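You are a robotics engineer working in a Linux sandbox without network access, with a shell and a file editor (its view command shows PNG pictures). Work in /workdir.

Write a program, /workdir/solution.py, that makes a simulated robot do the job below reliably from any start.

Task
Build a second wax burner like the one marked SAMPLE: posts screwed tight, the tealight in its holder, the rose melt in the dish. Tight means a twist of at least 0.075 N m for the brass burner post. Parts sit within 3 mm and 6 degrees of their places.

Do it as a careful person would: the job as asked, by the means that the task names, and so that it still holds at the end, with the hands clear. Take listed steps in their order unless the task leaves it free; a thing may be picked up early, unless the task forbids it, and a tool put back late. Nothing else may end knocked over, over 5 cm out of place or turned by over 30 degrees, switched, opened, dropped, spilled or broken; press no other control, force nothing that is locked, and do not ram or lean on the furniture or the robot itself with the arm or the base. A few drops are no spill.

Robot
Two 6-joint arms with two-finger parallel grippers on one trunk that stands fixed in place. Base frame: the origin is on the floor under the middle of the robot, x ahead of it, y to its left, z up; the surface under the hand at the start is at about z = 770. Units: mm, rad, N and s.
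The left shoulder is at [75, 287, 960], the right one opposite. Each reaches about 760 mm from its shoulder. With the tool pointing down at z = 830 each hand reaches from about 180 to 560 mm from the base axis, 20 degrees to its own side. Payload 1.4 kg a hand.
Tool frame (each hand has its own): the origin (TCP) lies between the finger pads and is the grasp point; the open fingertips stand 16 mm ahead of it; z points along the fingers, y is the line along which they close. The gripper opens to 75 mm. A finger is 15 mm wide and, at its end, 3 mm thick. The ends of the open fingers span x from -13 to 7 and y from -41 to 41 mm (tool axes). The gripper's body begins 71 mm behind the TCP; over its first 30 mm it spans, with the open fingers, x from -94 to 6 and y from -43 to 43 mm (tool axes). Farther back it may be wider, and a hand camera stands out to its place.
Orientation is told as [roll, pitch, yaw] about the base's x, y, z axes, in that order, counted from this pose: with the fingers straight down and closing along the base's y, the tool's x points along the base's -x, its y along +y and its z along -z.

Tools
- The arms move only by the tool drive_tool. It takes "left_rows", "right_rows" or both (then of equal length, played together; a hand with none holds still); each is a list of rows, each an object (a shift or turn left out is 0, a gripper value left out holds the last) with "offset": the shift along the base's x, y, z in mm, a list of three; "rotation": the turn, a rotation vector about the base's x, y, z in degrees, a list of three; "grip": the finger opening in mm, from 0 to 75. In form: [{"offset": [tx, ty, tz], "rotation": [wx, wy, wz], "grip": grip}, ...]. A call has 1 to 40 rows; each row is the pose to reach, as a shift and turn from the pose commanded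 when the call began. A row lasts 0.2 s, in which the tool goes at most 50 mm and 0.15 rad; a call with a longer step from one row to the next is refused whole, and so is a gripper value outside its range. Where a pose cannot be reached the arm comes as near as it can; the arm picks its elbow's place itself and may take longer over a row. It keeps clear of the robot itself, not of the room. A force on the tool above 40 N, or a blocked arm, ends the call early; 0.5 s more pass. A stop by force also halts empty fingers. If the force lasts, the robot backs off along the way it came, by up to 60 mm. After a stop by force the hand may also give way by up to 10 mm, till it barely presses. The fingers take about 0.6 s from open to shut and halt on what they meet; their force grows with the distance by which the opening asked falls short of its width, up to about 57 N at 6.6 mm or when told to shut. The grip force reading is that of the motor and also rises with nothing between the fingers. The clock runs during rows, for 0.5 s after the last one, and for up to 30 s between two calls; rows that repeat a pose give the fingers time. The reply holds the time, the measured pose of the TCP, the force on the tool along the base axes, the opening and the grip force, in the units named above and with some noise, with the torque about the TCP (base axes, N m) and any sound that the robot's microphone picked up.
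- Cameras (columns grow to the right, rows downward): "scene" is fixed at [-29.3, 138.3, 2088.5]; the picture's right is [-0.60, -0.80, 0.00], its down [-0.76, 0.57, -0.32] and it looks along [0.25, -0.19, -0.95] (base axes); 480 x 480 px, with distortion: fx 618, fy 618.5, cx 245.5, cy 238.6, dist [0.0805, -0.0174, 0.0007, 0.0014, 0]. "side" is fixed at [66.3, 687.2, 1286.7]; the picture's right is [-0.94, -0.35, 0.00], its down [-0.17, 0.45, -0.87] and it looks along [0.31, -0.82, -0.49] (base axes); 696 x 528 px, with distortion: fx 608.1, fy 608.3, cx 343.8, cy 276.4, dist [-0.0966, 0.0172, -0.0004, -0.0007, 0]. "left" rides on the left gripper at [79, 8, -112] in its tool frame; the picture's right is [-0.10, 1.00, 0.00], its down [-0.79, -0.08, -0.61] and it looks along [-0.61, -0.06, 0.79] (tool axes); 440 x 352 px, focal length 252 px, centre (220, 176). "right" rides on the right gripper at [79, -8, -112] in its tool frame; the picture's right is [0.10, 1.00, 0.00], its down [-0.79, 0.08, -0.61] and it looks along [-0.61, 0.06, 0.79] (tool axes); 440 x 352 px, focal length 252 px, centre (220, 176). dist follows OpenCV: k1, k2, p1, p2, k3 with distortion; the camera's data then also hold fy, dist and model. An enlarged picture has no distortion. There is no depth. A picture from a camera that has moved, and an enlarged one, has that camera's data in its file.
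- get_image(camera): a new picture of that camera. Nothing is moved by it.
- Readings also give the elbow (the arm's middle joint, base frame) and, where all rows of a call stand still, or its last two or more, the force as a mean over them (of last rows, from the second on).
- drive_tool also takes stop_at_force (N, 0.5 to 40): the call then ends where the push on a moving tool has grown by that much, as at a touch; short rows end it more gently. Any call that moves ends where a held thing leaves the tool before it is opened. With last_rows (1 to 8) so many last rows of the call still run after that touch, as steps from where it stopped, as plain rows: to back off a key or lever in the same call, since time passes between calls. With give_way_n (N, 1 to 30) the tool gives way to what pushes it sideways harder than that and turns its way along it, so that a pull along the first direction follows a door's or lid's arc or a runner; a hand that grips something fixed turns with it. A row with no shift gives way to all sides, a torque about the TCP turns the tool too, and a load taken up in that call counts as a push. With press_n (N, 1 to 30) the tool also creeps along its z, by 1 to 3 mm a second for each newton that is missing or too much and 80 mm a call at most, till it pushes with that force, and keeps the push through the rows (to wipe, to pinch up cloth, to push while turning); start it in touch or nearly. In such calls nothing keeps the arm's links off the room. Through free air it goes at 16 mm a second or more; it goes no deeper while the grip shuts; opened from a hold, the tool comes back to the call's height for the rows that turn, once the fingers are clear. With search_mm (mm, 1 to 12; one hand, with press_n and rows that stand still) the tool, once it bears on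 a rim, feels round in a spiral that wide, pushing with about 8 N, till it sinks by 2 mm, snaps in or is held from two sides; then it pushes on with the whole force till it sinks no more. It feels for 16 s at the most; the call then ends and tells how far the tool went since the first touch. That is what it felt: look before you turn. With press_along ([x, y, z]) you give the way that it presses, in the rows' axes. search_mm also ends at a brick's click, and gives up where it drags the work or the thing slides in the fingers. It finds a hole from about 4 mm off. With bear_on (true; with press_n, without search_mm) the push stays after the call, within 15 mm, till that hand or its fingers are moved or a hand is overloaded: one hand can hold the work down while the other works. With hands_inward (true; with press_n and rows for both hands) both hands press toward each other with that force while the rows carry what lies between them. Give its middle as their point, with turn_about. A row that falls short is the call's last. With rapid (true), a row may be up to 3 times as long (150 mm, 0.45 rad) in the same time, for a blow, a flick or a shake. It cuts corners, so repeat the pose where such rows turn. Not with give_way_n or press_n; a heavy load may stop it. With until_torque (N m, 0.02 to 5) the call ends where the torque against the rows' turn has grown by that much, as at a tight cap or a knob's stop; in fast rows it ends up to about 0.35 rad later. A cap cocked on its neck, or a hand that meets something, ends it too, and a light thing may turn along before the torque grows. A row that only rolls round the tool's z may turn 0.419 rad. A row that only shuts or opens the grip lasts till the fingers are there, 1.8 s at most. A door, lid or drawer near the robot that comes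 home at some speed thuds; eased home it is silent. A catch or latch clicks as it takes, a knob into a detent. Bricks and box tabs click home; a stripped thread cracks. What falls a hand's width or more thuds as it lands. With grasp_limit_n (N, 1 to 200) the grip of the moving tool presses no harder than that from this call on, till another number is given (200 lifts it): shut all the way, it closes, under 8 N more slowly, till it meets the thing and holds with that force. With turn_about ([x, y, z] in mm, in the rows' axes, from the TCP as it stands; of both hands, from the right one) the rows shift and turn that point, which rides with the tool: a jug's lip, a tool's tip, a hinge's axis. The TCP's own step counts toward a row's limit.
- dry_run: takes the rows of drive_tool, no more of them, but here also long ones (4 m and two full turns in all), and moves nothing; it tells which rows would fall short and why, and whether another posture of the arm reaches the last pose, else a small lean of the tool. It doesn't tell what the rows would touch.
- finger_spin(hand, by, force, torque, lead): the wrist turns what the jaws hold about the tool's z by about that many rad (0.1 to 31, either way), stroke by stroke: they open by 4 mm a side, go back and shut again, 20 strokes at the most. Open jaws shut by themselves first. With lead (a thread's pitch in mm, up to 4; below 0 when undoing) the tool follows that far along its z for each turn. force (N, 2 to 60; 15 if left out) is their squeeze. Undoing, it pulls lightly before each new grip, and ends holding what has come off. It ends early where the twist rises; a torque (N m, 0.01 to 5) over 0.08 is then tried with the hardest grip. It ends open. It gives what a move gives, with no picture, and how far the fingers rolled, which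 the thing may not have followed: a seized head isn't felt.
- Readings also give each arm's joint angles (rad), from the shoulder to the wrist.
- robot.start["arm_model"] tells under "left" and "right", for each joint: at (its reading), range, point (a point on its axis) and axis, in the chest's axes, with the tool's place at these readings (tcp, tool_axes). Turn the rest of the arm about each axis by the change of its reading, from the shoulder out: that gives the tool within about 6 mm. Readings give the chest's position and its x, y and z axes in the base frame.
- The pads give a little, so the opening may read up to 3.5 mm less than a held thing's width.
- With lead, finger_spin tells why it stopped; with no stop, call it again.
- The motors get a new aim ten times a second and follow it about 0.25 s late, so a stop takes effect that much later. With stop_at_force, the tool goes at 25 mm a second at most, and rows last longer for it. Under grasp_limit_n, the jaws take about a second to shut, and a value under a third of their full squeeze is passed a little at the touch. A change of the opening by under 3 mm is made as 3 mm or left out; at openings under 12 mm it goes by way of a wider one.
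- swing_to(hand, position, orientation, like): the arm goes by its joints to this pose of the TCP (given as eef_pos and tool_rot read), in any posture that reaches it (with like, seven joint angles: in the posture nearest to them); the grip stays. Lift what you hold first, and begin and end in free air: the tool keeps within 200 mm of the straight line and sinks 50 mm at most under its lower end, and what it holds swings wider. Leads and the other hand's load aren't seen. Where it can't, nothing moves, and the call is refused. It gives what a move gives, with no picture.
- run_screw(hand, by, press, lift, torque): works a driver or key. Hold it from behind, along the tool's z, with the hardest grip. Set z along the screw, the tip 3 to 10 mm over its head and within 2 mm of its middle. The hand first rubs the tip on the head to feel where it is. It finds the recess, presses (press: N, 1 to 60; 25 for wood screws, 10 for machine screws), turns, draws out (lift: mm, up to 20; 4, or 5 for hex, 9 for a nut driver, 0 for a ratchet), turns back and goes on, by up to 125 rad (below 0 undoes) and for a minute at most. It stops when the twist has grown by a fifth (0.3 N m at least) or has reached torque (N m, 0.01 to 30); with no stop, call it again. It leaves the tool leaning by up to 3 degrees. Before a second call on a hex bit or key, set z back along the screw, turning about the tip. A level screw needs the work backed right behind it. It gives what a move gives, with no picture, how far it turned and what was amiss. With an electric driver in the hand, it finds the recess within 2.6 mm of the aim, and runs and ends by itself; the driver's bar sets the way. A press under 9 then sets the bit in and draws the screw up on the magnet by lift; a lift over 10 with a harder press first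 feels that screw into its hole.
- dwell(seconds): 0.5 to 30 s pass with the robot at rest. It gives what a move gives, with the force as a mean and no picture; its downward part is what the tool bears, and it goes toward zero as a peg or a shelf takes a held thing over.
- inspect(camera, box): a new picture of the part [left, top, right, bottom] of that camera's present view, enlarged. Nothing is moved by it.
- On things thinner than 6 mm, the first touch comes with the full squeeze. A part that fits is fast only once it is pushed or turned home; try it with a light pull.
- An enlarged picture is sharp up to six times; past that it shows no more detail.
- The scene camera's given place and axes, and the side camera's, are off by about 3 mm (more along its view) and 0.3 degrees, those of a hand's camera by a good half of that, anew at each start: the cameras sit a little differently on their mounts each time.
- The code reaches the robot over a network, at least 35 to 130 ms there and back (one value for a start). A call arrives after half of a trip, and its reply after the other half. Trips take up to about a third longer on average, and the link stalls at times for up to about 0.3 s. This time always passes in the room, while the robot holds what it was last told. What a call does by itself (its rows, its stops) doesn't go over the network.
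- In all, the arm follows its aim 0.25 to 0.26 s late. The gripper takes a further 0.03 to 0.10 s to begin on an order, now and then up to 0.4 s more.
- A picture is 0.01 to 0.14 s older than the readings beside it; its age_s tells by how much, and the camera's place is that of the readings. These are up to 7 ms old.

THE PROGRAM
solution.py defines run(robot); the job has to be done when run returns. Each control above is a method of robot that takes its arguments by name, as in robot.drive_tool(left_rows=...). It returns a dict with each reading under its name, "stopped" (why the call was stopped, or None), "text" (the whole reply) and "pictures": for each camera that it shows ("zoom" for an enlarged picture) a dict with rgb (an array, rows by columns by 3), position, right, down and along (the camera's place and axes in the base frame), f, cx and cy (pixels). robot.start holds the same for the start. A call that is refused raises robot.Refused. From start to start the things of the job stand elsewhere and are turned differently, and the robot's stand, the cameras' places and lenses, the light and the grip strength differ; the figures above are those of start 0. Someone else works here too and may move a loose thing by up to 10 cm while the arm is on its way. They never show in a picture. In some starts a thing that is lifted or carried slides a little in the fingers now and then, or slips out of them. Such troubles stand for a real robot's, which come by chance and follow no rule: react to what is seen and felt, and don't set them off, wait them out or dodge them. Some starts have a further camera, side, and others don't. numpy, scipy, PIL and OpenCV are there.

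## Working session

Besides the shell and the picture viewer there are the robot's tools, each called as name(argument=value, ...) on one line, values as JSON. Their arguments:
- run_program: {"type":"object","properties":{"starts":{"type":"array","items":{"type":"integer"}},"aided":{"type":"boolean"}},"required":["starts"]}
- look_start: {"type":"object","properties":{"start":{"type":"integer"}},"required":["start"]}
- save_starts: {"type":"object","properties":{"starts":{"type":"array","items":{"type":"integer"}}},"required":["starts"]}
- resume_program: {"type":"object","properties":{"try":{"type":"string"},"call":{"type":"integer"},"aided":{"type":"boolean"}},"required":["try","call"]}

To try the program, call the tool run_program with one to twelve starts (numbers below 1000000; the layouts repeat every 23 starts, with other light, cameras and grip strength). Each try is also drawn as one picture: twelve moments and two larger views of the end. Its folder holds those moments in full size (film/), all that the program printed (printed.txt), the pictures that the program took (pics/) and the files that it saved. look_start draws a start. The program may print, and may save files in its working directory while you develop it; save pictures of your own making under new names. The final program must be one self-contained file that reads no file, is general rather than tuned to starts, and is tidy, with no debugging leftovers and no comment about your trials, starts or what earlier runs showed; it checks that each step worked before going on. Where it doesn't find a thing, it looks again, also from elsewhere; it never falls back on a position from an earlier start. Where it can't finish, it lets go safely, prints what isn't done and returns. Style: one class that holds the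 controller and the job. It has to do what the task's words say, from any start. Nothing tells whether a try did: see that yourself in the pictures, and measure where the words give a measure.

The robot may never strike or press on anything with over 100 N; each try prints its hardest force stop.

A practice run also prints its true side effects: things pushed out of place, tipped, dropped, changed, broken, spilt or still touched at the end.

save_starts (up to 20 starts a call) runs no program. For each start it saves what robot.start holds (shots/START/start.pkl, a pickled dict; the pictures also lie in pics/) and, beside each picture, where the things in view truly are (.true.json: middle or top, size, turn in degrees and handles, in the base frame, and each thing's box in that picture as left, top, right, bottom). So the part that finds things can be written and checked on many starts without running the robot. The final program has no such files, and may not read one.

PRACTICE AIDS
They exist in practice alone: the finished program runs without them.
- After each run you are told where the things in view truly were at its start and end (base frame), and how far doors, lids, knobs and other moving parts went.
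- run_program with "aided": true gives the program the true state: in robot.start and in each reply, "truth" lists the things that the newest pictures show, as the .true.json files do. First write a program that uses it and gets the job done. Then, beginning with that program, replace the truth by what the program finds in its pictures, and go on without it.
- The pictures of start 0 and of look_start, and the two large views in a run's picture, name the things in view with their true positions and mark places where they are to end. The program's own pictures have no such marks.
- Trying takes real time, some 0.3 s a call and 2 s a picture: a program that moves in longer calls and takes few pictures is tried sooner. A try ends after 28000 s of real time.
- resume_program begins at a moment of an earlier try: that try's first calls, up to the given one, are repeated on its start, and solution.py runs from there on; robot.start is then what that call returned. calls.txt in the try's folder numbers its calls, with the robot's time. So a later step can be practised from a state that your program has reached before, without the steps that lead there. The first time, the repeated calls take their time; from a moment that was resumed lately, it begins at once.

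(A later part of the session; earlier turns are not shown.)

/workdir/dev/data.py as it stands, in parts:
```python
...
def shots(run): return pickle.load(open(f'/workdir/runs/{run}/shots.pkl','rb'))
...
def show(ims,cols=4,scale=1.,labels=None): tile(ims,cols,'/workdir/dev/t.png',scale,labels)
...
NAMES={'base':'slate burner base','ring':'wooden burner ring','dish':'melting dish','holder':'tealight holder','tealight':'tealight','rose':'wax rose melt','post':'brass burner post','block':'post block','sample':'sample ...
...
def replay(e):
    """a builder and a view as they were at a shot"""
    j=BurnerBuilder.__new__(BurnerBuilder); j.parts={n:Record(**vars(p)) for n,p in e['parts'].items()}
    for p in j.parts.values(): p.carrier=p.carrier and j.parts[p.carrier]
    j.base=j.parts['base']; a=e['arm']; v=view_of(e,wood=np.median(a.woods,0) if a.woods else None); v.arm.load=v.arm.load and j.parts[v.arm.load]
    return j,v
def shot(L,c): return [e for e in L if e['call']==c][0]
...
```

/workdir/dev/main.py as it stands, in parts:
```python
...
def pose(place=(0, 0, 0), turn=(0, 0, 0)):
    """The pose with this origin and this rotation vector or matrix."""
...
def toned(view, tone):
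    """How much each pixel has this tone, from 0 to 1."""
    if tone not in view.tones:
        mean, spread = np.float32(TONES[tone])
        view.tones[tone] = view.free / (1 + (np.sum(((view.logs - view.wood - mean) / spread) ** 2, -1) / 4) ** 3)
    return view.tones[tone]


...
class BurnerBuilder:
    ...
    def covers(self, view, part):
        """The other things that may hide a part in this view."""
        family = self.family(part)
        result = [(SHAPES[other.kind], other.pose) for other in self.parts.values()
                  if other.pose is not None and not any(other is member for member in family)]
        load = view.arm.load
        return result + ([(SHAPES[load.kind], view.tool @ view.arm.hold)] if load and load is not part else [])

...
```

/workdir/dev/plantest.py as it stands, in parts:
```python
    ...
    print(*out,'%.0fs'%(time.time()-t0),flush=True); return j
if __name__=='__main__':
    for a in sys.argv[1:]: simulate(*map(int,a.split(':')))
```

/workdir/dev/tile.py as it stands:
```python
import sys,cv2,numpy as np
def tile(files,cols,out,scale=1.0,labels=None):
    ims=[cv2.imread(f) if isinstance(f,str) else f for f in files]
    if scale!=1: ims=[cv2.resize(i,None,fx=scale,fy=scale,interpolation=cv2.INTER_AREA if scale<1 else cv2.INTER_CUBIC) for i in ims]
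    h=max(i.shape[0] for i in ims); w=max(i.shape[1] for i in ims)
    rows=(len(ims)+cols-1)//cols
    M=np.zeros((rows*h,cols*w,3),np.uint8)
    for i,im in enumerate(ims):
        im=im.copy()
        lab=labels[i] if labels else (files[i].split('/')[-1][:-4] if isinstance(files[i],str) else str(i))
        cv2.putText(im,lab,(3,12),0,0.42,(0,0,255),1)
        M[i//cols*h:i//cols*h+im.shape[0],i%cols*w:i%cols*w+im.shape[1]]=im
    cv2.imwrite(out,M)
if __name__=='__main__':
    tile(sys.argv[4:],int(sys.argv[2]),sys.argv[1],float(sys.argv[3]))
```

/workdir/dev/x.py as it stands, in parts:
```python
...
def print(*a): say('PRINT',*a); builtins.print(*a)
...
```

```bash
cd /workdir; cat src/f_job.py
```

```text
    # ------------------------------------------------------------ handling

    def stance_on(self, frame, turn, hold):
        return self.stances_at(frame, [turn], hold[None])[0, 0]

    def sight(self, arm, part):
        """Measures a part that is about to be taken, after the thing that it stands in."""
        guide = part.carrier or part
        view = self.keep_sight(arm, guide)
        if guide.kind == 'block':
            seen = fit(view, SHAPES[part.kind], part.pose, (1.5, 1.5, 0.5, 0.5, 0.5, 0.01), self.covers(view, part), 3)
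            if seen.match > 0.5:
                part.pose, part.local = seen.pose, inverse(guide.pose) @ seen.pose
        return view

    def reach(self, part, planner, opening):
        """Brings open fingers round a part by a plan, which is made anew if the part has been moved; gives the plan."""
        def grasp():
            return self.stance_on(self.resting(part), plan.turn, plan.hold)

        for _ in range(4):
            plan = planner()
            if plan is None:
                raise Trouble(f'no hand can bring the {part.name} to its place')
            planned = grasp()
            self.travel(plan.arm, shifted(planned, plan.way), opening)
            for share in (0.4, 0):
                self.sight(plan.arm, part)
                if np.linalg.norm(grasp() - planned) > 8:
                    self.go(plan.arm, [shifted(planned, plan.way)], step=12)
                    break
                self.settle(plan.arm, shifted(grasp(), share * plan.way), 0.8 + share)
            else:
                return plan
        raise Trouble(f'the {part.name} does not stay in its place')

    def clasp(self, arm, kind):
        handling = HANDLING[kind]
        self.set_grip(arm, 0, handling.force)
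        if not -4.5 < arm.opening - handling.width < 3.5:
            self.set_grip(arm, handling.opening)
            raise Trouble(f'the fingers did not close on the {kind}')

    def pick(self, part, seat):
        plan = self.reach(part, lambda: self.plan_transfer(part, seat), HANDLING[part.kind].opening)
        arm = plan.arm
        self.clasp(arm, part.kind)
        arm.load, arm.hold = part, plan.hold @ upright(0, 0, 0, -plan.turn if part.kind == 'ring' else 0)
        arm.hold[:3:2, 3] = carry(inverse(self.tool(arm)), self.resting(part)[:3, 3])[::2]
        part.pose = part.carrier = None
        start = self.stance(arm)
        for rise in np.linspace(0, LIFT.get(part.kind, 16) + 2, 4)[1:]:
            self.go(arm, [shifted(start, (0, 0, rise))], step=4)
        self.measure_hold(arm, fresh=True)
        return arm

    def measure_hold(self, arm, fresh=False):
        """Looks how a part lies in the fingers: freshly taken it may lie a little off, later it may have slid down or swung."""
        part, model = arm.load, SHAPES[arm.load.kind]
        view = self.close_up(arm, part, self.tool(arm) @ arm.hold, 32 if part.kind == 'post' else 14)
        covers, doubt = self.covers(view, part), 1.3 if fresh else 0.3
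        spread = {'ring': (2, 2, 2, 2, 2, 2), 'rose': (doubt, 0.7, 1.3, 0.3, 1, 0.01),
                  'post': (1, 0.7, 2, 0.5, 2, 0.01)}.get(part.kind, (doubt, 0.7, 1.3, 0.5, 2.5, 0.01))

        def judged(guess, bonus):
            seen = fit(view, model, guess, spread, covers, 2.5)
            return seen.match * painted(view, model, seen.pose, covers) + bonus, seen.pose

        def slid(swing):
            guess = view.tool @ pose(turn=(0, np.radians(swing), 0)) @ arm.hold
            tip = SHAPES['post foot'] if part.kind == 'post' else model
            return judged(slide(view, tip, guess, box([0], [0], np.arange(-28, 5, 0.5)), covers), -abs(swing) / 100)

        results = [judged(view.tool @ arm.hold, 0.05 if fresh or part.kind == 'rose' else -0.03), slid(0)]
        if max(score for score, _ in results) < 0.55:
            results += [slid(swing) for swing in (-5, 5, -10, 10, -16, 16)]
        score, frame = max(results, key=lambda pair: pair[0])
        if score < 0.3:
            raise Trouble(f'the {part.name} does not show in the fingers')
        arm.hold = inverse(view.tool) @ frame

    def put(self, arm, seat):
        """Lowers the part in a hand into a seat, lets go, and lifts the hand clear."""
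        part, turn, stages = arm.load, self.turn_to_put(arm, seat), self.stages(arm.load.kind, seat)
        if turn is None:
            raise Trouble(f'the {part.name} cannot be put down as it is held')

        def above(height):
            return shifted(self.stance_on(self.place_of(seat), turn, arm.hold), (0, 0, height))

        self.travel(arm, above(stages[0]))
        for height in stages:
            planned = above(height)
            self.settle(arm, planned, 1.2)
            if seat.carrier:
                self.keep_sight(arm, self.guide_of(seat))
            self.measure_hold(arm)
            if np.linalg.norm((above(height) - planned)[:3]) > 14:
                raise Trouble(f'the place for the {part.name} has shifted')
            self.settle(arm, above(height), 0.8)
        close_fit = seat.carrier and HANDLING[part.kind].sway
        if not (self.lower if not close_fit else self.thread_on if part.kind == 'post' else self.press_in)(arm, seat, above):
            self.go(arm, [above(stages[0])], step=5)
            raise Trouble(f'the {part.name} does not go into its place')
        drop = self.drop_height(part.kind, arm.hold, seat)
        if close_fit or not seat.carrier:
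            self.go(arm, [above(drop - 1)], step=1, in_touch=True)
        self.set_grip(arm, HANDLING[part.kind].width + RELEASE)
        arm.load = None
        self.attach(part, seat)
        self.settle(arm, above(drop + 4), 1.2, 2, 3)
        self.go(arm, [above(stages[0])], step=8)

    def lower(self, arm, seat, above):
        """Takes a part down the last bit, till it all but touches; tells whether it gets there."""
        drop = self.drop_height(arm.load.kind, arm.hold, seat)
        for height, tries in ((7, 3), (2, 7 if seat.carrier else 3)):
            miss = self.settle(arm, above(drop + height), 0.7, tries, 2)
        return miss[2] < 2.5 and not (seat.carrier and np.linalg.norm(miss[:2]) > 1.6)

    def press_in(self, arm, seat, above):
        """Presses a part into a close fit, circling a little; tells whether it has gone in.

        Pressing pushes the hand a little away from its shoulder. A part that is seen to ride on the rim is lifted,
        and its miss corrects the next try.
        """
        part, circling = arm.load, HANDLING[arm.load.kind].sway
        correction = -1.3 * unit(np.degrees(self.read_angles(arm, self.read_pose(arm))[0]))
        short = max(0, self.drop_height(part.kind, arm.hold, seat) - 1)
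        for _ in range(8):
            self.settle(arm, shifted(above(circling[0] + 2), correction), 0.8, 4, 3)
            self.go(arm, [shifted(above(0), correction + shift) for shift in sway(*circling)], in_touch=True)
            view = self.keep_sight(arm, self.guide_of(seat))
            spread = (2, 2, 2, 2, 2, 2 if part.kind == 'ring' else 0.01)
            foot = fit(view, SHAPES[part.kind], view.tool @ arm.hold, spread, self.covers(view, part), 3).pose[:3, 3]
            goal = self.place_of(seat)[:3, 3] + [0, 0, short]
            miss, ray = sighted_miss(view.camera[:3, 3], foot, goal)
            if np.linalg.norm(miss) < 2.2 and np.linalg.norm(foot - goal) < 3:
                return True
            miss = (miss + ray * max(3, (foot - goal)[2])) * [1, 1, 0]
            correction -= 0.7 * miss * min(1, 3 / np.linalg.norm(miss))
        return False

    def find_stud(self, arm, seat, reach):
        """Measures the base by the stud under a held post; gives the view, the stud's top, and whether it showed."""
        view = self.snap(arm, self.place_of(seat)[:3, 3] + [0, 0, 6], 32)
        model, covers = SHAPES['stud'], self.covers(view, self.base)
        base = fit(view, self.looks_of(self.base), self.base.pose, (2, 2, 0.3, 0.1, 0.1, 0.01), covers, 4).pose
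        stud, shifts = base @ upright(*seat.local[:2, 3], 0), grid(reach, reach, 0.4)
        guess = pose(shifts[np.argmax(edge_scores(view, model, stud, shifts, 0.25, covers))]) @ stud
        seen = fit(view, model, guess, (0.7, 0.7, 0.01, 0.01, 0.01, 0.01), covers, 1.2)
        if seen.match > 0.65:
            stud, ways = seen.pose, (seat.local[:2, 3], carry(inverse(base), seen.pose[:3, 3]))
            base = base @ pose(turn=(0, 0, np.diff([np.arctan2(way[1], way[0]) for way in ways])[0]))
        self.note(self.base, base)
        return view, carry(stud, (0, 0, STUD_TOP)), seen.match > 0.65

    def thread_on(self, arm, seat, above):
        """Lowers a post onto a stud, circling a little as it presses; tells whether it has sunk onto it.

        A post that has sunk looks nearer to the camera than the stud; any other miss corrects the next try.
        """
        if not self.find_stud(arm, seat, 5)[2]:
            return False
        self.settle(arm, above(13), 1.0)
        shifts, correction = [(0, 0, 13), (0, 0, 13), *sway(*HANDLING['post'].sway)], np.zeros(3)
        for _ in range(6):
            self.go(arm, [shifted(above(0), correction + shift) for shift in shifts], in_touch=True)
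            view, top, _ = self.find_stud(arm, seat, 0)
            foot = fit(view, SHAPES['post'], view.tool @ arm.hold, (1, 1, 3, 1, 2, 0.01), reach=3).pose[:3, 3]
            miss, ray = sighted_miss(view.camera[:3, 3], foot, top)
            sunk = miss[:2] @ ray[:2] / (ray[:2] @ ray[:2])
            aside = np.linalg.norm((miss - sunk * ray)[:2])
            if 3.6 < sunk < 8 and aside < 1.2 and foot[2] < top[2] - 2.5:
                return True
            if aside > 0.8 or not 0.5 < sunk < 3.6:
                correction -= 0.7 * miss * min(1, 4 / np.linalg.norm(miss))
        return False

    @staticmethod
    def guide_of(seat):
        """The part by which a seat is measured."""
        return seat.carrier.carrier if seat.carrier.kind == 'holder' else seat.carrier

    def bring(self, part, seat):
        """Takes a part to a seat, by way of spots on the counter where no single hold does well; gives the arm that put it.

        A part that is still held after a setback goes on as it is; after the next one it is taken anew.
        """
        for arm in self.arms:
            if arm.load is part and len(self.setbacks) % 2 and self.turn_to_put(arm, seat) is not None:
                break
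            self.set_down(arm)
        else:
            for _ in range(2):
                plan = self.plan_transfer(part, seat)
                if plan and (plan.merit > FAIR or part.kind == 'post'):
                    break
                if not self.set_aside(part, [part.pose, self.place_of(seat)], seat, plan.merit + 6 if plan else -np.inf):
                    break
            arm = self.pick(part, seat)
        self.put(arm, seat)
        return arm

    def set_aside(self, part, near, onward=None, least=-np.inf):
        """Moves a part to a free spot on the counter; tells whether there is one."""
        seat = self.plan_stop(part, near, onward, least)
        if seat:
            self.put(self.pick(part, seat), seat)
        return bool(seat)

    def set_down(self, arm):
        """Puts what a hand holds, if anything, on the bare counter."""
        if arm.load:
            near = [self.tool(arm)]
            for seat in self.free_seats(arm.load, near) + self.free_seats(arm.load, near, True):
                if self.turn_to_put(arm, seat) is not None:
                    return self.put(arm, seat)
            raise Trouble(f'there is no free spot for the {arm.load.name}')

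    def attach(self, part, seat):
        part.carrier, part.local = seat.carrier, seat.local
        self.note(part, self.place_of(seat))

    def is_near(self, part, seat):
        """Whether a part that counts as loose has been seen in or next to a seat."""
        if part.pose is None or part.carrier:
            return False
        middles = [carry(frame, (0, 0, SHAPES[part.kind].height / 2)) for frame in (part.pose, self.place_of(seat))]
        return np.linalg.norm(middles[0] - middles[1]) < 7 and lean_of(part.pose) < (30 if part.kind == 'rose' else 8)

    def measure_seat(self, arm, part):
        """Looks how a part sits on its carrier; gives its pose in the frame of its seat, or None if it is not there."""
        view = self.keep_sight(arm, self.guide_of(part))
        model, starts = SHAPES[part.kind], [part.pose]
        spread = {'ring': (1.5, 1.5, 1.5, 2, 2, 2), 'post': (0.3, 0.3, 3, 1, 1, 0.01),
                  'rose': (2, 2, 0.3, 1, 1, 0.01)}.get(part.kind, (1.5, 1.5, 0.6, 2, 2, 0.01))
        if part.kind != 'post':
            view = self.close_up(arm, part, part.pose, 10)
        if part.kind not in ('post', 'rose'):
            starts += [part.pose @ pose((0, 0, model.radius / 12), 0.08 * unit(way)) for way in range(0, 360, 60)]
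        seen = max((fit(view, model, start, spread, self.covers(view, part), 3) for start in starts),
                   key=lambda one: one.match - lean_of(inverse(part.pose) @ one.pose) / 100)
        return inverse(part.pose) @ seen.pose if seen.match > 0.45 else None

    def sits(self, part, seat, arm=None):
        """Looks whether a part sits in a seat, with the hand that has put it there, if any; if not, it counts as loose."""
        before, middle = part.pose, np.array([0, 0, SHAPES[part.kind].height / 2])
        self.attach(part, seat)
        if arm is None or part.kind == 'rose':
            arm = self.visit(seat.carrier, arm, 0 if part.kind == 'rose' else 20)
        off = self.measure_seat(arm, part)
        allowed = (5, 5, 5) if SHAPES[part.kind].ragged else (2.6, 2.6, 2.2)
        if off is None or np.linalg.norm((carry(off, middle) - middle) / allowed) > 1 or lean_of(off) > 3.5:
            part.carrier, part.pose = None, before
            return False
        self.attach(part, Record(carrier=seat.carrier, local=levelled(seat.local @ off, seat.local[2, 3])))
        return True

    # ------------------------------------------------------------ the steps of the job

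    def draw_base_forward(self):
        """Pulls the base by a stud to a spot clear of the shelf, after taking things out of its way."""
        for arm in self.arms:
            self.set_down(arm)
        for _ in range(8):
            self.work = self.choose_work_spot()
            blockers = [part for part in self.blockers(self.work[:3, 3]) if part.kind not in FOOTPRINTS]
            if blockers:
                if not any(self.set_aside(part, [part.pose]) for part in sorted(blockers, key=lambda part: -SHAPES[part.kind].radius)):
                    raise Trouble(f'there is no free spot for the {blockers[0].name}')
            elif gap(self.work, self.base.pose) > 12:
                self.drag()
            else:
                return

    def drag(self):
        origin = self.base.pose
        plan = self.reach(self.base, lambda: self.plan_drag((self.work - self.base.pose)[:3, 3] * [1, 1, 0]), HANDLING['stud'].opening)
        arm, shift = plan.arm, (self.work - self.base.pose)[:3, 3] * [1, 1, 0]
        if gap(origin, self.base.pose) < 8:
            self.clasp(arm, 'stud')
            start, origin = self.stance(arm), self.base.pose
            try:
                for share in np.linspace(0, 1, int(np.linalg.norm(shift) / 40) + 2)[1:]:
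                    self.go(arm, [shifted(start, share * shift)], step=5)
                self.settle(arm, shifted(start, shift), 4, 2, 5)
            finally:
                self.note(self.base, pose((self.stance(arm) - start)[:3] * [1, 1, 0]) @ origin)
                self.set_grip(arm, HANDLING['stud'].opening)
        self.go(arm, [shifted(self.stance(arm), (0, 0, 30))], step=8)
        self.keep_sight(arm, self.base)

    def install(self, part):
        """Puts a part in its place, unless it is there, and checks that it sits."""
        carrier, height = SEATS[part.kind]
        carrier = self.parts[carrier]
        middle = -carrier.local[:2, 3] @ carrier.local[:2, :2] / 2 if part.kind == 'rose' else (0, 0)
        seat, part.carrier = Record(carrier=carrier, local=upright(*middle, height)), None
        if self.is_near(part, seat) and self.sits(part, seat):
            return
        if not self.sits(part, seat, self.bring(part, seat)):
            self.lost.append(part)
            raise Trouble(f'the {part.name} does not sit right')

    def mount_post(self, stud):
        """Stands a post on a stud, unless one is there, and screws it tight."""
        seat = Record(carrier=self.base, local=upright(*stud, SEATS['post'][1] + THREAD))
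        posts = [part for part in self.parts.values() if part.kind == 'post' and not part.done]
        post = next((post for post in posts if post.carrier is not self.parts['block']), None)
        if post is None:
            plans = [(self.plan_transfer(post, seat), post) for post in posts]
            post = max(plans, key=lambda pair: pair[0].merit if pair[0] else -np.inf)[1]
        if self.is_near(post, seat):
            self.attach(post, seat)
        if post.carrier is not self.base:
            self.bring(post, seat)
        self.screw(post, stud)
        post.done = True

    def measure_thread(self, arm, post, stud):
        """How far a post still stands above the base."""
        off = self.measure_seat(arm, post)
        if off is None:
            self.lost.append(post)
            raise Trouble(f'{post.name} does not stand on its stud')
        left = post.local[2, 3] + off[2, 3] - SEATS['post'][1]
        post.local = upright(*stud, SEATS['post'][1] + np.clip(left, 0, THREAD + 2))
        self.note(self.base, self.base.pose)
        return left

    def screw(self, post, stud):
        """Turns a post down until it is tight.

        It is tight when the twist stops two strokes running, or when the heavy base turns along with it.
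        Both take well over the twist asked for.
        """
        opening = HANDLING['post'].opening
        plan = self.reach(post, lambda: self.plan_strokes(post), opening)
        arm, heading, stops = plan.arm, yaw_of(post.pose) + plan.turn, 0

        def arc(start, end):
            turns = np.linspace(-start, -end, int(abs(end - start) / 10) + 2)
            return self.stances_at(upright(*post.pose[:3, 3], heading), turns, plan.hold[None])[0]

        def stroke(watched):
            """One clockwise stroke; tells whether the twist has stopped it, and how far the base went along."""
            marks, before = np.linspace(0, plan.stroke, int(plan.stroke / 50) + 2 if watched else 2), yaw_of(self.base.pose)
            for start, end in zip(marks, marks[1:]):
                stopped = self.move(arm, arc(start, end)[1:], turn=8, in_touch=True, until_torque=TIGHT)
                if stopped and 'torque' not in stopped:
                    raise Trouble(f'the {arm.name} arm was stopped: {stopped}')
                guesses = [post.pose @ upright(0, 0, 0, -turn) @ inverse(post.local) for turn in range(0, 41, 8)]
                shown = (watched or stopped) and self.locate(arm, self.base, guesses, (4, 4, 3, 1.5, 1.5, 2))
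                along = wrap(before - yaw_of(self.base.pose))
                if stopped or not shown or along > 14:
                    break
            return bool(stopped), along

        for _ in range(int(360 * (THREAD / PITCH + 3) / plan.stroke)):
            left = self.measure_thread(arm, post, stud)
            self.settle(arm, arc(0, 0)[0], 0.9)
            self.clasp(arm, 'post')
            try:
                stopped, along = stroke(left < 0.5 or stops)
            finally:
                self.set_grip(arm, opening)
            stops = stops + 1 if stopped else 0
            if stops == 2 or along > (5 if stopped else 14):
                self.go(arm, [shifted(self.stance(arm), (0, 0, 30))], step=8)
                if self.measure_thread(arm, post, stud) > 1.3:
                    raise Trouble(f'{post.name} is tight before it is down')
                post.local = upright(*stud, SEATS['post'][1])
                return
            self.go(arm, arc(wrap(arc(0, 0)[0, 3] - self.stance(arm)[3]), 0), turn=8)
        raise Trouble(f'{post.name} does not get tight')

    def retire(self, arm):
        self.set_down(arm)
        self.park(arm)

    # ------------------------------------------------------------ the whole job

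    def persist(self, step, *arguments):
        """Does a step; after trouble it takes stock and tries again in another way."""
        self.setbacks = []
        for remaining in range(5, -1, -1):
            try:
                self.take_stock()
                return step(*arguments)
            except (Trouble, self.robot.Refused):
                if not remaining:
                    raise
                if self.busy:
                    self.setbacks.append((self.busy, self.stance(self.busy)))

    def take_stock(self):
        """Notes what has left the fingers, and looks for all that is lost."""
        for arm in self.arms:
            part, arm.opening = arm.load, self.readings[arm.name + '_opening']
            if part and arm.opening < HANDLING[part.kind].width - 6:
                part.pose, arm.load = levelled(self.tool(arm) @ arm.hold, TABLE), None
                self.lost.append(part)
                self.set_grip(arm, HANDLING[part.kind].width + RELEASE)
        while self.lost:
            part = self.lost[0]
            last, part.carrier = part.pose, None
            try:
                self.search([part], last[:2, 3], fallen=part.kind in SEATS)
            finally:
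                self.note(part, last if part.pose is None else part.pose)
            self.lost.pop(0)

    def build(self):
        steps = [('measuring the arms', self.learn_arms), ('finding the parts', self.find_things),
                 ('making room for the work', self.draw_base_forward),
                 ('measuring the arms at the work', self.calibrate, 8, (4, 4, 4, 1, 1, 2)),
                 ('the holder', self.install, self.parts['holder']),
                 *[(f'post {number}', self.mount_post, stud) for number, stud in enumerate(STUDS, 1)],
                 *[(f'the {name}', self.install, self.parts[name]) for name in ('tealight', 'ring', 'dish', 'rose')]]
        try:
            while steps:
                self.persist(*steps[0][1:])
                steps.pop(0)
            print('The wax burner is built.')
        except Exception as trouble:
            print(f'Stopped: {trouble}. Not done:', ', '.join(step[0] for step in steps))
        self.lost = []
        for arm in self.arms:
            try:
                self.persist(self.retire, arm)
            except Exception as trouble:
                print(f'The {arm.name} hand is not clear: {trouble}.')


def run(robot):
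    BurnerBuilder(robot).build()
```

```bash
cd /workdir/dev; cat data.py; cat job.py; cat drops_body.py; cat mk mkx brief lg sub.py; ls ../runs | tail -30
```

```text
import pickle,glob,sys,os,numpy as np,cv2
sys.path.append('/workdir/dev')
from tile import tile
np.set_printoptions(precision=2,suppress=True,linewidth=170)
def shots(run): return pickle.load(open(f'/workdir/runs/{run}/shots.pkl','rb'))
def bgr(e): return e['pic']['rgb'][:,:,::-1].copy()
def show(ims,cols=4,scale=1.,labels=None): tile(ims,cols,'/workdir/dev/t.png',scale,labels)
import main as M
from main import *
def start_of(run): return int(run.split('start')[1])
def view_of(e,errors=None,wood=None):
    arm=Record(**vars(e['arm']))
    if errors is not None:
        arm.errors=errors
    j=BurnerBuilder.__new__(BurnerBuilder)
    read=j.camera_of(e['pic'])@inverse(arm.mount); tool=j.true_pose(arm,read)
    v=make_view(e['pic'],tool@arm.eye,tool,arm.opening); v.tool=tool; v.read=read; v.arm=arm; v.rgb=e['pic']['rgb']
    v.wood=wood if wood is not None else arm.wood if getattr(arm,'wood',None) is not None else wood_tone(v)
    return v
NAMES={'base':'slate burner base','ring':'wooden burner ring','dish':'melting dish','holder':'tealight holder','tealight':'tealight','rose':'wax rose melt','post':'brass burner post','block':'post block','sample':'sample wax burner'}
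def truths(L):
    out={}
    for e in L:
        for t in e['truth'] or []:
            for k,n in NAMES.items():
                if t['name']==n: out.setdefault(k,{})[tuple(t['centre'])]=upright(*t['centre'][:2],t['foot_top_z'][0],t['yaw']+(90 if k in('base','ring','sample') else 0))
    return {k:list(v.values()) for k,v in out.items()}
def draw(v,things,z=2,mask=True):
    im=cv2.resize(v.rgb[:,:,::-1],None,fx=z,fy=z,interpolation=cv2.INTER_CUBIC); eye=v.camera[:3,3]
    for m,f in things:
        P=carry(f,outline(m,carry(inverse(f),eye))[0]); P=P[~hidden(P,eye,things)]
        for u in (project(v,P)+.5)*z-.5: cv2.circle(im,(int(round(u[0])),int(round(u[1]))),1 if z>1 else 0,(0,255,0),-1)
    if mask: cv2.drawContours(im,cv2.findContours(cv2.resize(v.free.astype(np.uint8),None,fx=z,fy=z),cv2.RETR_LIST,cv2.CHAIN_APPROX_NONE)[0],-1,(255,255,0),1)
    return im
RUNS=sorted(os.path.basename(p) for p in glob.glob('/workdir/runs/014_*'))
def replay(e):
    """a builder and a view as they were at a shot"""
    j=BurnerBuilder.__new__(BurnerBuilder); j.parts={n:Record(**vars(p)) for n,p in e['parts'].items()}
    for p in j.parts.values(): p.carrier=p.carrier and j.parts[p.carrier]
    j.base=j.parts['base']; a=e['arm']; v=view_of(e,wood=np.median(a.woods,0) if a.woods else None); v.arm.load=v.arm.load and j.parts[v.arm.load]
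    return j,v
def shot(L,c): return [e for e in L if e['call']==c][0]
def builder(run,call):
    """the whole builder as it was at a call"""
    import mock
    L=shots(run); e=[e for e in L if e['call']<=call][-1]; j=BurnerBuilder(mock.Robot(start_of(run)))
    j.parts={n:Record(**vars(p)) for n,p in e['parts'].items()}
    for p in j.parts.values(): p.carrier=p.carrier and j.parts[p.carrier]
    j.base=j.parts['base']; j.work=j.base.pose
    for a in j.arms:
        old=[x['arm'] for x in L if x['call']<=call and x['arm'].name==a.name][-1]
        for k in('errors','hold','woods','mount','eye','opening'): setattr(a,k,getattr(old,k))
        a.load=old.load and j.parts[old.load] if e['arm'].name==a.name else None
    j.lay_out(); return j
NAMES={'base':'slate burner base','ring':'wooden burner ring','dish':'melting dish','holder':'tealight holder','tealight':'tealight','rose':'wax rose melt','post':'brass burner post','block':'post block','sample':'sample wax burner'}
def brief(a):
    if isinstance(a,Record): return getattr(a,'name',None) or ('seat:'+(a.carrier.name if a.carrier else str(a.local[:2,3])) if hasattr(a,'local') else '')
    return a if isinstance(a,str) else ''
def instrument(j,spy):
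    SPY.append(spy)
    def true_of(kind,P):
        T=[t for t in spy.truth or [] if t['name']==NAMES[kind]]
        if not T: return None
        t=min(T,key=lambda t:np.linalg.norm(P[:2,3]-t['centre'][:2])); m=carry(P,(0,0,SHAPES[kind].height/2))
        return (m-t['centre']).round(1)
    def wrap_(name,after=None,quiet=False):
        f=getattr(j,name)
        def g(*a,**k):
            if not quiet: say(spy.calls,'%.0fs'%j.readings['clock'],name,*[brief(x) for x in a])
            try: r=f(*a,**k)
            except Exception as e:
                if not getattr(e,'said',0): say(spy.calls,'!!!',name,repr(e)[:260] if isinstance(e,(Trouble,j.robot.Refused)) else traceback.format_exc()); e.said=1
                raise
            if after: after(r,*a)
            return r
        setattr(j,name,g)
    def tag(t,guess=None):
        spy.shots[-1]['tag']=t; spy.shots[-1]['guess']=guess
    def rec(r,view,part,guesses,*a):
        tag(part.kind,guesses[0]); spy.shots[-1]['seen']=r
        say('  .',spy.calls,view.arm.name[0],part.name,'Mz',j.readings[view.arm.name+'_wrist_torque'][2],r and '%.2f %.2f %.2f'%(r.score,r.match,r.shown),r and true_of(part.kind,r.pose),r and '%.1f'%yaw_of(r.pose))
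    def held(r,arm,*a):
        tag('held '+arm.load.kind,arm.hold); H=arm.hold; P=j.tool(arm)@H
        say('  h',spy.calls,arm.load.name,H[:3,3].round(1),'ax',H[:3,2].round(3),'m%.2f'%max(f.match for f in FITS[spy.calls]),'lean %.1f'%lean_of(P),true_of(arm.load.kind,P),'open',j.readings[arm.name+'_opening'])
    def seat(r,arm,part): spy.shots[-1]['seat']=(part.name,part.pose@r if r is not None else part.pose); part.kind!='post' and tag(''); (part.kind!='post' or r is None) and say('  s',spy.calls,part.name,None if r is None else (r[:3,3].round(1),'%.1f'%lean_of(r)),true_of(part.kind,part.pose@r) if r is not None else '')
    def reached(r,part,*a): say('  plan',r.arm.name,j.stance(r.arm).round(0),r.way.round(0),'%.0f'%r.merit,getattr(r,'stroke',''))
    def settled(r,arm,goal,*a): say('  ~',spy.calls,'z%.0f'%goal[2],r.round(1),j.readings[arm.name+'_force'])
    def errs(r,*a): say('  cal',r,*[(x.errors/np.r_[[np.radians(1)]*6,1,1,1,[np.radians(1)]*2]).round(1) for x in j.arms])
    for n in ('learn_arms','draw_base_forward','install','mount_post','screw','pick','put','set_aside','set_down_','search','spot_fallen'):
        if hasattr(j,n): wrap_(n,(lambda r,v,p:say('  fallen',spy.calls,p.pose is not None and (p.pose[:3,3].round(1),p.pose[:3,2].round(2),true_of(p.kind,p.pose)))) if n=='spot_fallen' else None)
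    for n in ('persist','go','travel','take_stock'): wrap_(n,None,True)
    wrap_('calibrate',errs); wrap_('recognise',rec,True); wrap_('measure_hold',held,True); wrap_('measure_seat',seat,True); wrap_('reach',reached,True); wrap_('settle',settled,True)
    def stud(r,arm,st,reach):
        v,top,ok=r; f=fit_(v,SHAPES['post'],v.tool@arm.hold,(1,1,3,1,2,.01),reach=3); foot=f.pose[:3,3]; ray=(foot-v.camera[:3,3])/(foot[2]-v.camera[2,3]); miss=foot-top-ray*(foot-top)[2]; sunk=miss[:2]@ray[:2]/(ray[:2]@ray[:2])
        spy.shots[-1]['things']=[('post',f.pose),('stud',pose(top-[0,0,STUD_TOP]))]; T=[t for t in spy.truth or [] if t['name']==NAMES['post']]
        say('  stud',spy.calls,'%.2f'%FIT[0].match,*([] if reach else ['sunk %.1f aside %.1f r %.1f'%(sunk,np.linalg.norm((miss-sunk*ray)[:2]),(foot-top)[2]),T and min(T,key=lambda t:np.linalg.norm(top[:2]-t['centre'][:2]))['centre'][2]-842]))
    wrap_('find_stud',stud,True)
    wrap_('move',lambda r,arm,*a:r and say('  STOP',spy.calls,r[:110],j.readings[arm.name+'_wrist_torque'],j.readings[arm.name+'_force']),True)
    for n in('lower','press_in'): wrap_(n,lambda r,arm,st,above:say('  lower',spy.calls,r,(j.stance(arm)-above(0))[:3].round(1),'drop %.1f'%j.drop_height(arm.load.kind,arm.hold,st),j.readings[arm.name+'_force']),True)
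    wrap_('measure_thread',lambda r,*a:say('  left %.1f'%r),True)
    wrap_('sits',lambda r,p,*a:say('  sits',p.name,r),True)
    wrap_('clasp',lambda r,arm,kind:say('  clasp',spy.calls,kind,arm.opening),True)
FIT=[None]; fit_=fit
FITS={}; SPY=[]
sighted_miss_=sighted_miss
def sighted_miss(eye,p,g):
    r=sighted_miss_(eye,p,g)
    if FIT[0] is not None and SPY[0].job.busy.load and SPY[0].job.busy.load.kind!='post':
        k=SPY[0].job.busy.load.kind; T=[t['centre'] for t in SPY[0].truth or [] if t['name']==NAMES[k]]; B=[t['centre'] for t in SPY[0].truth or [] if t['name']==NAMES['base']]
        say('  press',SPY[0].calls,'miss',r[0][:2].round(1),'off',(p-g).round(1),'m%.2f'%FIT[0].match,'true',T and B and np.array(T[0])-[*B[0][:2],0])
    return r
def print(*a): say('PRINT',*a); builtins.print(*a)
def fit(*a,**k): FIT[0]=fit_(*a,**k); FITS.setdefault(SPY[0].calls,[]).append(FIT[0]); return FIT[0]
def run(robot):
    spy=Spy(robot); j=spy.job=BurnerBuilder(spy); instrument(j,spy)
    try: j.build(); say('END',j.readings['clock'])
    except Exception: say(traceback.format_exc())
    spy.save()
def resumed(robot,run_,call):
    spy=Spy(robot); L=pickle.load(open(f'/workdir/runs/{run_}/shots.pkl','rb')); e=[e for e in L if e['call']<=call][-1]
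    if 'left' not in robot.start['pictures']: robot.start['pictures']={n:robot.get_image(camera=n)['pictures'][n] for n in SIDES}
    j=spy.job=BurnerBuilder(spy); j.parts={n:Record(**vars(p)) for n,p in e['parts'].items()}
    for p in j.parts.values(): p.carrier=p.carrier and j.parts[p.carrier]
    j.base=j.parts['base']; j.work=j.base.pose
    for a in j.arms:
        old=[x['arm'] for x in L if x['call']<=call and x['arm'].name==a.name][-1]
        for k in('errors','hold','woods','mount','eye'): setattr(a,k,getattr(old,k))
        a.load=old.load and j.parts[old.load]; a.opening=j.readings[a.name+'_opening']
    j.lay_out(); instrument(j,spy); return j,spy
DROPS={0:'post 3',1:'post 3',2:'post 3',4:'post 3',5:'post 3',9:'post 3'}
def run(robot):
    spy=Spy(robot); j=spy.job=BurnerBuilder(spy); instrument(j,spy)
    rng=np.random.default_rng(START); todo={'dish','rose'}|({'post'} if START%23 in DROPS else set()); drive=j.drive; follow=j.follow; armed=[0]
    def follow_(arm,goal):
        k=arm.load and arm.load.kind
        late={'post':sum(p.done for p in j.parts.values())==2,'dish':j.parts['ring'].carrier is not None,'rose':j.parts['dish'].carrier is not None}
        armed[0]=k in todo and late[k]
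        try: return follow(arm,goal)
        finally: armed[0]=0
    def drive_(arm,rows,**o):
        if not armed[0] or len(rows)<6: return drive(arm,rows,**o)
        k=int(rng.integers(2,min(9,len(rows)-3))); rows=rows[:k+3]; kind=arm.load.kind; todo.remove(kind); armed[0]=0
        rows[k]['grip']=min(75,HANDLING[kind].width+12); drive(arm,rows); drive(arm,[{'grip':0}]); say('DROP',kind,'row',k,(j.tool(arm)@arm.hold)[:3,3].round())
        return 'the held thing left the tool'
    j.follow,j.drive=follow_,drive_
    try: j.build(); say('END',j.readings['clock'])
    except Exception: say(traceback.format_exc())
    spy.save()
#!/bin/bash
# mk [hook]: builds solution.py from src, with an optional development hook appended
cd /workdir; cat src/[a-z]_*.py > dev/main.py
if [ -n "$1" ]; then cat dev/main.py dev/hook.py $([ "$1" != hook ] && echo dev/$1.py) > solution.py; else cp dev/main.py solution.py; fi
python3 -m py_compile solution.py && wc -l solution.py
#!/bin/bash
cd /workdir/dev; cat job.py $1_body.py > x.py; ./mk x
#!/bin/bash
# brief log of runs
for r in "$@"; do echo "== $r"; /workdir/dev/lg /workdir/runs/$r | sed 's/array//g' | grep -v -E '^ *([.~] |clasp|h |cal )|learn_arms|calibrate|^ File|^ *[~^]+ *$|^ try:|^ (self|return|raise)' | awk '/^ left/{printf "%s ",$2; l=1; next} {if(l)print ""; l=0; print}' | cut -c1-170; done
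#!/bin/bash
# show the log of a run, compactly
sed -E "s/\{'name': '([a-z]+ )*([a-z]+)', 'centre': /<\2 /g; s/'size': \[[^]]*\], //g; s/'foot_top_z'/ft/g; s/, 'box': \[[^]]*\]//g; s/\.0([],])/\1/g; s/'//g; s/  +/ /g" $1/log.txt
def sub(p,*pairs):
    p='/workdir/src/'+p; s=open(p).read()
    for a,b in pairs:
        assert s.count(a)==1,(p,a,s.count(a)); s=s.replace(a,b)
    open(p,'w').write(s)
def swap(p,a,b,new):
    """replaces from the start of a to the start of b"""
    p='/workdir/src/'+p; s=open(p).read(); assert s.count(a)==1,(a,s.count(a)); i=s.index(a); j=s.index(b,i) if b else len(s)
    open(p,'w').write(s[:i]+new+s[j:])
033_start243
033_start244
033_start245
034_start231
035_start239
036_start238
036_start244
036_start256
036_start257
036_start259
036_start260
036_start266
036_start269
036_start270
036_start271
036_start272
036_start274
037_start260
038_start276
038_start277
038_start278
038_start280
038_start281
038_start285
038_start286
038_start288
038_start289
038_start291
038_start296
038_start298
```

```bash
cd /workdir/dev; for r in 276 277 278 280 285; do echo "== $r"; ./lg ../runs/038_start$r | grep -n -E 'DROP|fallen|left the tool|search|pick|put |!!!' | tail -22 | cut -c1-170; done; cat hook.py; nproc
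```

```text
== 276
143:277 493s put left seat:[468.57 -0.64]
147:291 !!! settle Trouble(the left hand is held up by something)
149:291 517s put left seat:[468.57 19.36]
153:303 !!! settle Trouble(the left hand is held up by something)
155:303 534s put left seat:[468.57 39.36]
159:322 !!! settle Trouble(the left hand is held up by something)
161:322 563s put left seat:[448.57 39.36]
165:339 !!! settle Trouble(the left hand is held up by something)
167:339 588s put left seat:[448.57 59.36]
175:382 !!! settle Trouble(the left hand is held up by something)
177:382 647s put left seat:[448.57 59.36]
178:384 !!! settle Trouble(the left hand is held up by something)
179:384 650s put left seat:[428.57 79.36]
189:421 !!! put Trouble(the post 1 does not go into its place)
190:421 701s put left seat:[428.57 99.36]
200:446 !!! put Trouble(the post 1 does not go into its place)
201:446 738s put left seat:[408.57 79.36]
211:462 !!! put Trouble(the post 1 does not go into its place)
212:462 759s put left seat:[388.57 99.36]
222:482 !!! put Trouble(the post 1 does not go into its place)
223:482 787s put left seat:[368.57 119.36]
233:504 !!! put Trouble(the post 1 does not go into its place)
== 277
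111:200 355s put left seat:base
188:349 687s pick post 2 seat:base
196:366 712s put left seat:base
277:496 1019s pick post 3 seat:base
285:512 1043s put left seat:base
286:DROP post row 2 [566. 316. 829.]
287: STOP 514 the held thing left the tool [-0.03, 0.02, 0] [0.6, 0.3, -1.1]
288:514 !!! go Trouble(the left arm was stopped: the held thing left the tool)
289:515 1047s search 
290:519 1053s spot_fallen post 3
291:520 !!! spot_fallen Trouble(no hand can look at the post 3)
292:520 1053s search 
293:522 1055s spot_fallen post 3
294: fallen 526 (array([597.6, 316.5, 874.7]), array([ 0., -0., -1.]), array([ 1.7, -1.5, -13.3]))
297:526 1059s pick post 3 seat:base
298:526 !!! reach Trouble(no hand can bring the post 3 to its place)
301:526 1059s pick post 3 seat:base
302:526 !!! reach Trouble(no hand can bring the post 3 to its place)
305:526 1059s pick post 3 seat:base
306:526 !!! reach Trouble(no hand can bring the post 3 to its place)
309:526 1059s pick post 3 seat:base
310:526 !!! reach Trouble(no hand can bring the post 3 to its place)
== 278
126:226 383s pick post 1 seat:base
134:244 415s put right seat:base
213:391 738s pick post 2 seat:base
221:407 764s put left seat:base
305:552 1088s pick post 3 seat:base
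313:572 1122s put left seat:base
314:DROP post row 5 [360. 243. 815.]
315: STOP 574 the held thing left the tool [-0.02, 0.01, 0] [1.4, 0.2, 0.2]
316:574 !!! go Trouble(the left arm was stopped: the held thing left the tool)
317:575 1126s search 
318:579 1132s spot_fallen post 3
319: fallen 583 (array([383.6, 262.5, 854.9]), array([-0.01, -0.01, -1. ]), array([ 0.2, -1.9, -11.1]))
322:583 1137s pick post 3 seat:base
323:583 !!! reach Trouble(no hand can bring the post 3 to its place)
326:583 1137s pick post 3 seat:base
327:583 !!! reach Trouble(no hand can bring the post 3 to its place)
330:583 1137s pick post 3 seat:base
331:583 !!! reach Trouble(no hand can bring the post 3 to its place)
334:583 1137s pick post 3 seat:base
335:583 !!! reach Trouble(no hand can bring the post 3 to its place)
338:583 1137s pick post 3 seat:base
339:583 !!! reach Trouble(no hand can bring the post 3 to its place)
== 280
209:372 705s pick post 2 seat:base
217:385 727s put left seat:base
298:528 1042s pick post 3 seat:base
306:542 1064s put left seat:base
307:DROP post row 4 [547. 214. 833.]
308: STOP 544 the held thing left the tool [0, 0.02, -0.01] [0, -0.2, 0.3]
309:544 !!! go Trouble(the left arm was stopped: the held thing left the tool)
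310:545 1068s search 
311:549 1074s spot_fallen post 3
312: fallen 554 False
313:556 1090s spot_fallen post 3
314: fallen 560 (array([540.6, 248.6, 775. ]), array([ 0.79, -0.61, 0. ]), array([ 2.6, 0.2, -2.8]))
317:560 1095s pick post 3 seat:base
318:560 !!! reach Trouble(no hand can bring the post 3 to its place)
321:560 1095s pick post 3 seat:base
322:560 !!! reach Trouble(no hand can bring the post 3 to its place)
325:560 1095s pick post 3 seat:base
326:560 !!! reach Trouble(no hand can bring the post 3 to its place)
329:560 1095s pick post 3 seat:base
330:560 !!! reach Trouble(no hand can bring the post 3 to its place)
333:560 1095s pick post 3 seat:base
334:560 !!! reach Trouble(no hand can bring the post 3 to its place)
== 285
320:563 1129s put right seat:[371.97 66.64]
324:577 !!! settle Trouble(the right hand is held up by something)
326:577 1151s put right seat:[371.97 86.64]
330:592 !!! settle Trouble(the right hand is held up by something)
332:592 1173s put right seat:[371.97 86.64]
336:606 !!! settle Trouble(the right hand is held up by something)
338:606 1196s put right seat:[371.97 86.64]
342:620 !!! settle Trouble(the right hand is held up by something)
344:620 1215s put right seat:[371.97 86.64]
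348:637 !!! settle Trouble(the right hand is held up by something)
350:637 1239s put right seat:[371.97 86.64]
354:651 !!! settle Trouble(the right hand is held up by something)
355:651 1258s put right seat:[371.97 86.64]
359:666 !!! settle Trouble(the right hand is held up by something)
360:666 1280s put right seat:[371.97 86.64]
364:681 !!! settle Trouble(the right hand is held up by something)
365:681 1306s put right seat:[371.97 86.64]
369:694 !!! settle Trouble(the right hand is held up by something)
370:694 1323s put right seat:[371.97 86.64]
374:711 !!! settle Trouble(the right hand is held up by something)
375:711 1350s put right seat:[371.97 86.64]
379:726 !!! settle Trouble(the right hand is held up by something)

import builtins, pickle, os, sys, traceback
sys.path.append('/workdir/dev')
np.set_printoptions(precision=2, suppress=True, linewidth=170)
def say(*a):
    with open('log.txt', 'a') as f: builtins.print(*a, file=f)
START = int(os.getcwd().split('start')[-1]) if 'start' in os.getcwd() else int(os.environ.get('START', 0))
class Spy:
    """keeps every picture with the truth beside it"""
    def __init__(s, robot): s.robot = robot; s.start = robot.start; s.shots = []; s.moves = []; s.tag = ''; s.job = None; s.calls = 0; s.truth = robot.start.get('truth')
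    def __getattr__(s, name):
        f = getattr(s.robot, name)
        if name == 'Refused': return f
        def call(**k):
            r = f(**k); s.calls += 1
            if name == 'drive_tool': s.moves.append((s.calls, k, {a: b for a, b in r.items() if a != 'pictures'}))
            if name in ('get_image', 'inspect'):
                arm = [a for a in s.job.arms if a.name == k['camera']]; s.truth = r.get('truth')
                s.shots.append(dict(call=s.calls, cam=k['camera'], tag=s.tag, pic=list(r['pictures'].values())[0], truth=r.get('truth'),
                    arm=arm and Record(**{**vars(arm[0]), 'load': arm[0].load and arm[0].load.name, 'woods': list(arm[0].woods)}), parts={n: Record(**{**vars(p), 'carrier': p.carrier and p.carrier.name}) for n, p in s.job.parts.items()}))
            return r
        return call
    def save(s): pickle.dump(s.moves, open('moves.pkl', 'wb')); pickle.dump(s.shots, open('shots.pkl', 'wb'))
2
```

```bash
cd /workdir/dev; for r in 276 285 281; do echo "== $r"; ./lg ../runs/038_start$r | grep -E 'DROP|fallen|left the tool|search|pick' | tail -32 | cut -c1-150 | tr '\n' ';' | sed 's/spot_fallen post/sf/g'; echo; done
cat > /tmp/l.py <<'E'
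from data import *
for r,a,b in ((276,200,280),(277,515,527),(278,575,584),(280,545,561),(285,440,565)):
    L=shots(f'038_start{r}'); print(r,[(e['call'],e['cam'][0],'z' if e['pic']['f']>260 else 'W') for e in L if a<=e['call']<=b])
E
PYTHONPATH=. python3 /tmp/l.py | tr -d "',"
```

```text
== 276
2 0s search ;43 77s search ;49 90s search ;132 249s pick holder seat:base;180 319s pick post 1 seat:base; STOP 194 stopped in row 9 (right hand): the held thing left the tool; the commanded pose is now the measured one [0, -0.05, -0.09] [0.8, 1.5, -2.6];194 !!! go Trouble(the right arm was stopped: stopped in row 9 (right hand): the held thing left the tool; the commanded pose is now the measured one);195 342s search ;199 351s sf 1; fallen 203 (array([ 420.3, -119.7, 778.3]), array([0.95, 0.33, 0. ]), array([10.7, 3.9, 0.5]));203 354s pick post 1 seat:[448.82 31.61];262 469s pick post 1 seat:[468.57 -0.64];
== 285
50 91s search ;121 226s pick holder seat:base;168 294s pick post 1 seat:base;314 624s pick post 3 seat:base;472 967s pick post 2 seat:base;DROP post row 7 [457. -19. 867.]; STOP 489 the held thing left the tool [0, 0.02, 0.01] [0.7, 0.6, -0.3];489 !!! go Trouble(the right arm was stopped: the held thing left the tool);490 998s search ;495 1008s sf 2; fallen 499 False;501 1017s sf 2; fallen 506 False;508 1033s sf 2; fallen 512 False;514 1041s sf 2; fallen 514 False;516 1044s sf 2; fallen 520 False;522 1054s sf 2; fallen 526 False;528 1063s sf 2; fallen 528 False;530 1066s sf 2; fallen 534 False;538 1080s sf 2; fallen 538 False;540 1082s sf 2; fallen 540 False;542 1086s sf 2; fallen 547 (array([439.2, 68.6, 787.8]), array([ 0.51, -0.8 , 0.31]), array([ 3.8, -8.9, 3.5]));547 1095s pick post 2 seat:[371.97 66.64];
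== 281
 fallen 647 False;649 1293s sf 2; fallen 649 False;651 1296s sf 2; fallen 655 False;657 1304s sf 2; fallen 657 False;660 1310s sf 2; fallen 660 False;662 1314s sf 2; fallen 662 False;664 1317s sf 2; fallen 664 False;666 1320s sf 2; fallen 666 False;668 1324s sf 2; fallen 668 False;670 1327s sf 2; fallen 670 False;672 1330s sf 2; fallen 672 False;674 1334s sf 2; fallen 674 False;676 1338s sf 2; fallen 676 False;678 1343s sf 2; fallen 678 False;681 1348s sf 2; fallen 681 False;683 1351s sf 2; fallen 683 False;683 !!! search Trouble(not found: post 2);Traceback (most recent call last):
  File "/tmp/l.py", line 1, in <module>
    from data import *
  File "/workdir/dev/data.py", line 1, in <module>
    import pickle,glob,sys,os,numpy as np,cv2
ModuleNotFoundError: No module named 'cv2'
```

```bash
cd /workdir/dev; echo $PYTHONPATH; PYTHONPATH=.:$PYTHONPATH python3 /tmp/l.py | tr -d "',"
```

```text
276 [(200 l z) (202 l W) (203 l z) (207 r z) (215 r z) (222 r z) (227 r z) (242 r z) (266 l z) (268 l z) (277 l z)]
277 [(519 l W) (520 l z) (522 l W) (523 l z) (525 l W) (526 l z)]
278 [(579 l W) (580 l z) (582 l W) (583 l z)]
280 [(549 l W) (550 l z) (552 l W) (553 l z) (556 l W) (557 l z) (559 l W) (560 l z)]
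285 [(440 l z) (443 l z) (448 l z) (450 l z) (452 l z) (455 l z) (460 l z) (462 l z) (465 l z) (469 l W) (472 l z) (475 r W) (479 r W) (487 r z) (495 l W) (496 l z) (498 l W) (501 l W) (502 l z) (504 l W) (505 l z) (508 l W) (509 l z) (511 l W) (514 l W) (516 l W) (517 l z) (519 l W) (522 l W) (523 l z) (525 l W) (528 l W) (530 l W) (531 l z) (533 l W) (538 r W) (540 r W) (542 r W) (543 r z) (546 l W) (547 l z) (551 r z) (554 r z) (563 r z)]
```

```bash
cd /workdir/dev; cat > tp.py <<'E'
from data import *
PAIRS=[(276,200,203),(277,523,526),(278,580,583),(280,550,553),(280,557,560),(285,502,505),(285,543,547)]
def load():
    out=[]
    for r,a,b in PAIRS:
        L=shots(f'038_start{r}'); s=[]
        for c in (a,b):
            e=shot(L,c); j,v=replay(e); post=[p for p in j.parts.values() if p.kind=='post' and p.carrier is None][0]
            s.append((v,j.covers(v,post)))
        T=[t for t in e['truth'] if t['name']==NAMES['post']]
        t=min(T,key=lambda t:np.linalg.norm(np.array(t['centre'])-post.pose[:3,3]))
        out.append((r,s,t,j,post))
    return out
if __name__=='__main__':
    ims=[]
    for r,s,t,j,post in load():
        print(r,t)
        for v,_ in s: ims+=[v.rgb[:,:,::-1].copy(),np.dstack([np.uint8(255*toned(v,'brass'))]*3)]
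    show(ims,4,.62)
E
python3 tp.py
```

```text
276 {'name': 'brass burner post', 'centre': [455.0, -108.0, 778.0], 'size': [16.0, 16.0, 96.0], 'yaw': -71.0, 'tilt': 90, 'foot_top_z': [767.0, 788.0]}
277 {'name': 'brass burner post', 'centre': [596.0, 318.0, 840.0], 'size': [16.0, 16.0, 96.0], 'yaw': -107.0, 'tilt': 0, 'foot_top_z': [792.0, 888.0]}
278 {'name': 'brass burner post', 'centre': [383.0, 264.0, 818.0], 'size': [16.0, 16.0, 96.0], 'yaw': -98.0, 'tilt': 0, 'foot_top_z': [770.0, 866.0]}
280 {'name': 'brass burner post', 'centre': [576.0, 219.0, 778.0], 'size': [16.0, 16.0, 96.0], 'yaw': -127.0, 'tilt': 90, 'foot_top_z': [767.0, 788.0]}
280 {'name': 'brass burner post', 'centre': [576.0, 219.0, 778.0], 'size': [16.0, 16.0, 96.0], 'yaw': -127.0, 'tilt': 90, 'foot_top_z': [767.0, 788.0]}
285 {'name': 'brass burner post', 'centre': [460.0, 39.0, 799.0], 'size': [16.0, 16.0, 96.0], 'yaw': 164.0, 'tilt': 108, 'foot_top_z': [776.0, 823.0]}
285 {'name': 'brass burner post', 'centre': [460.0, 39.0, 799.0], 'size': [16.0, 16.0, 96.0], 'yaw': 164.0, 'tilt': 108, 'foot_top_z': [776.0, 823.0]}
```

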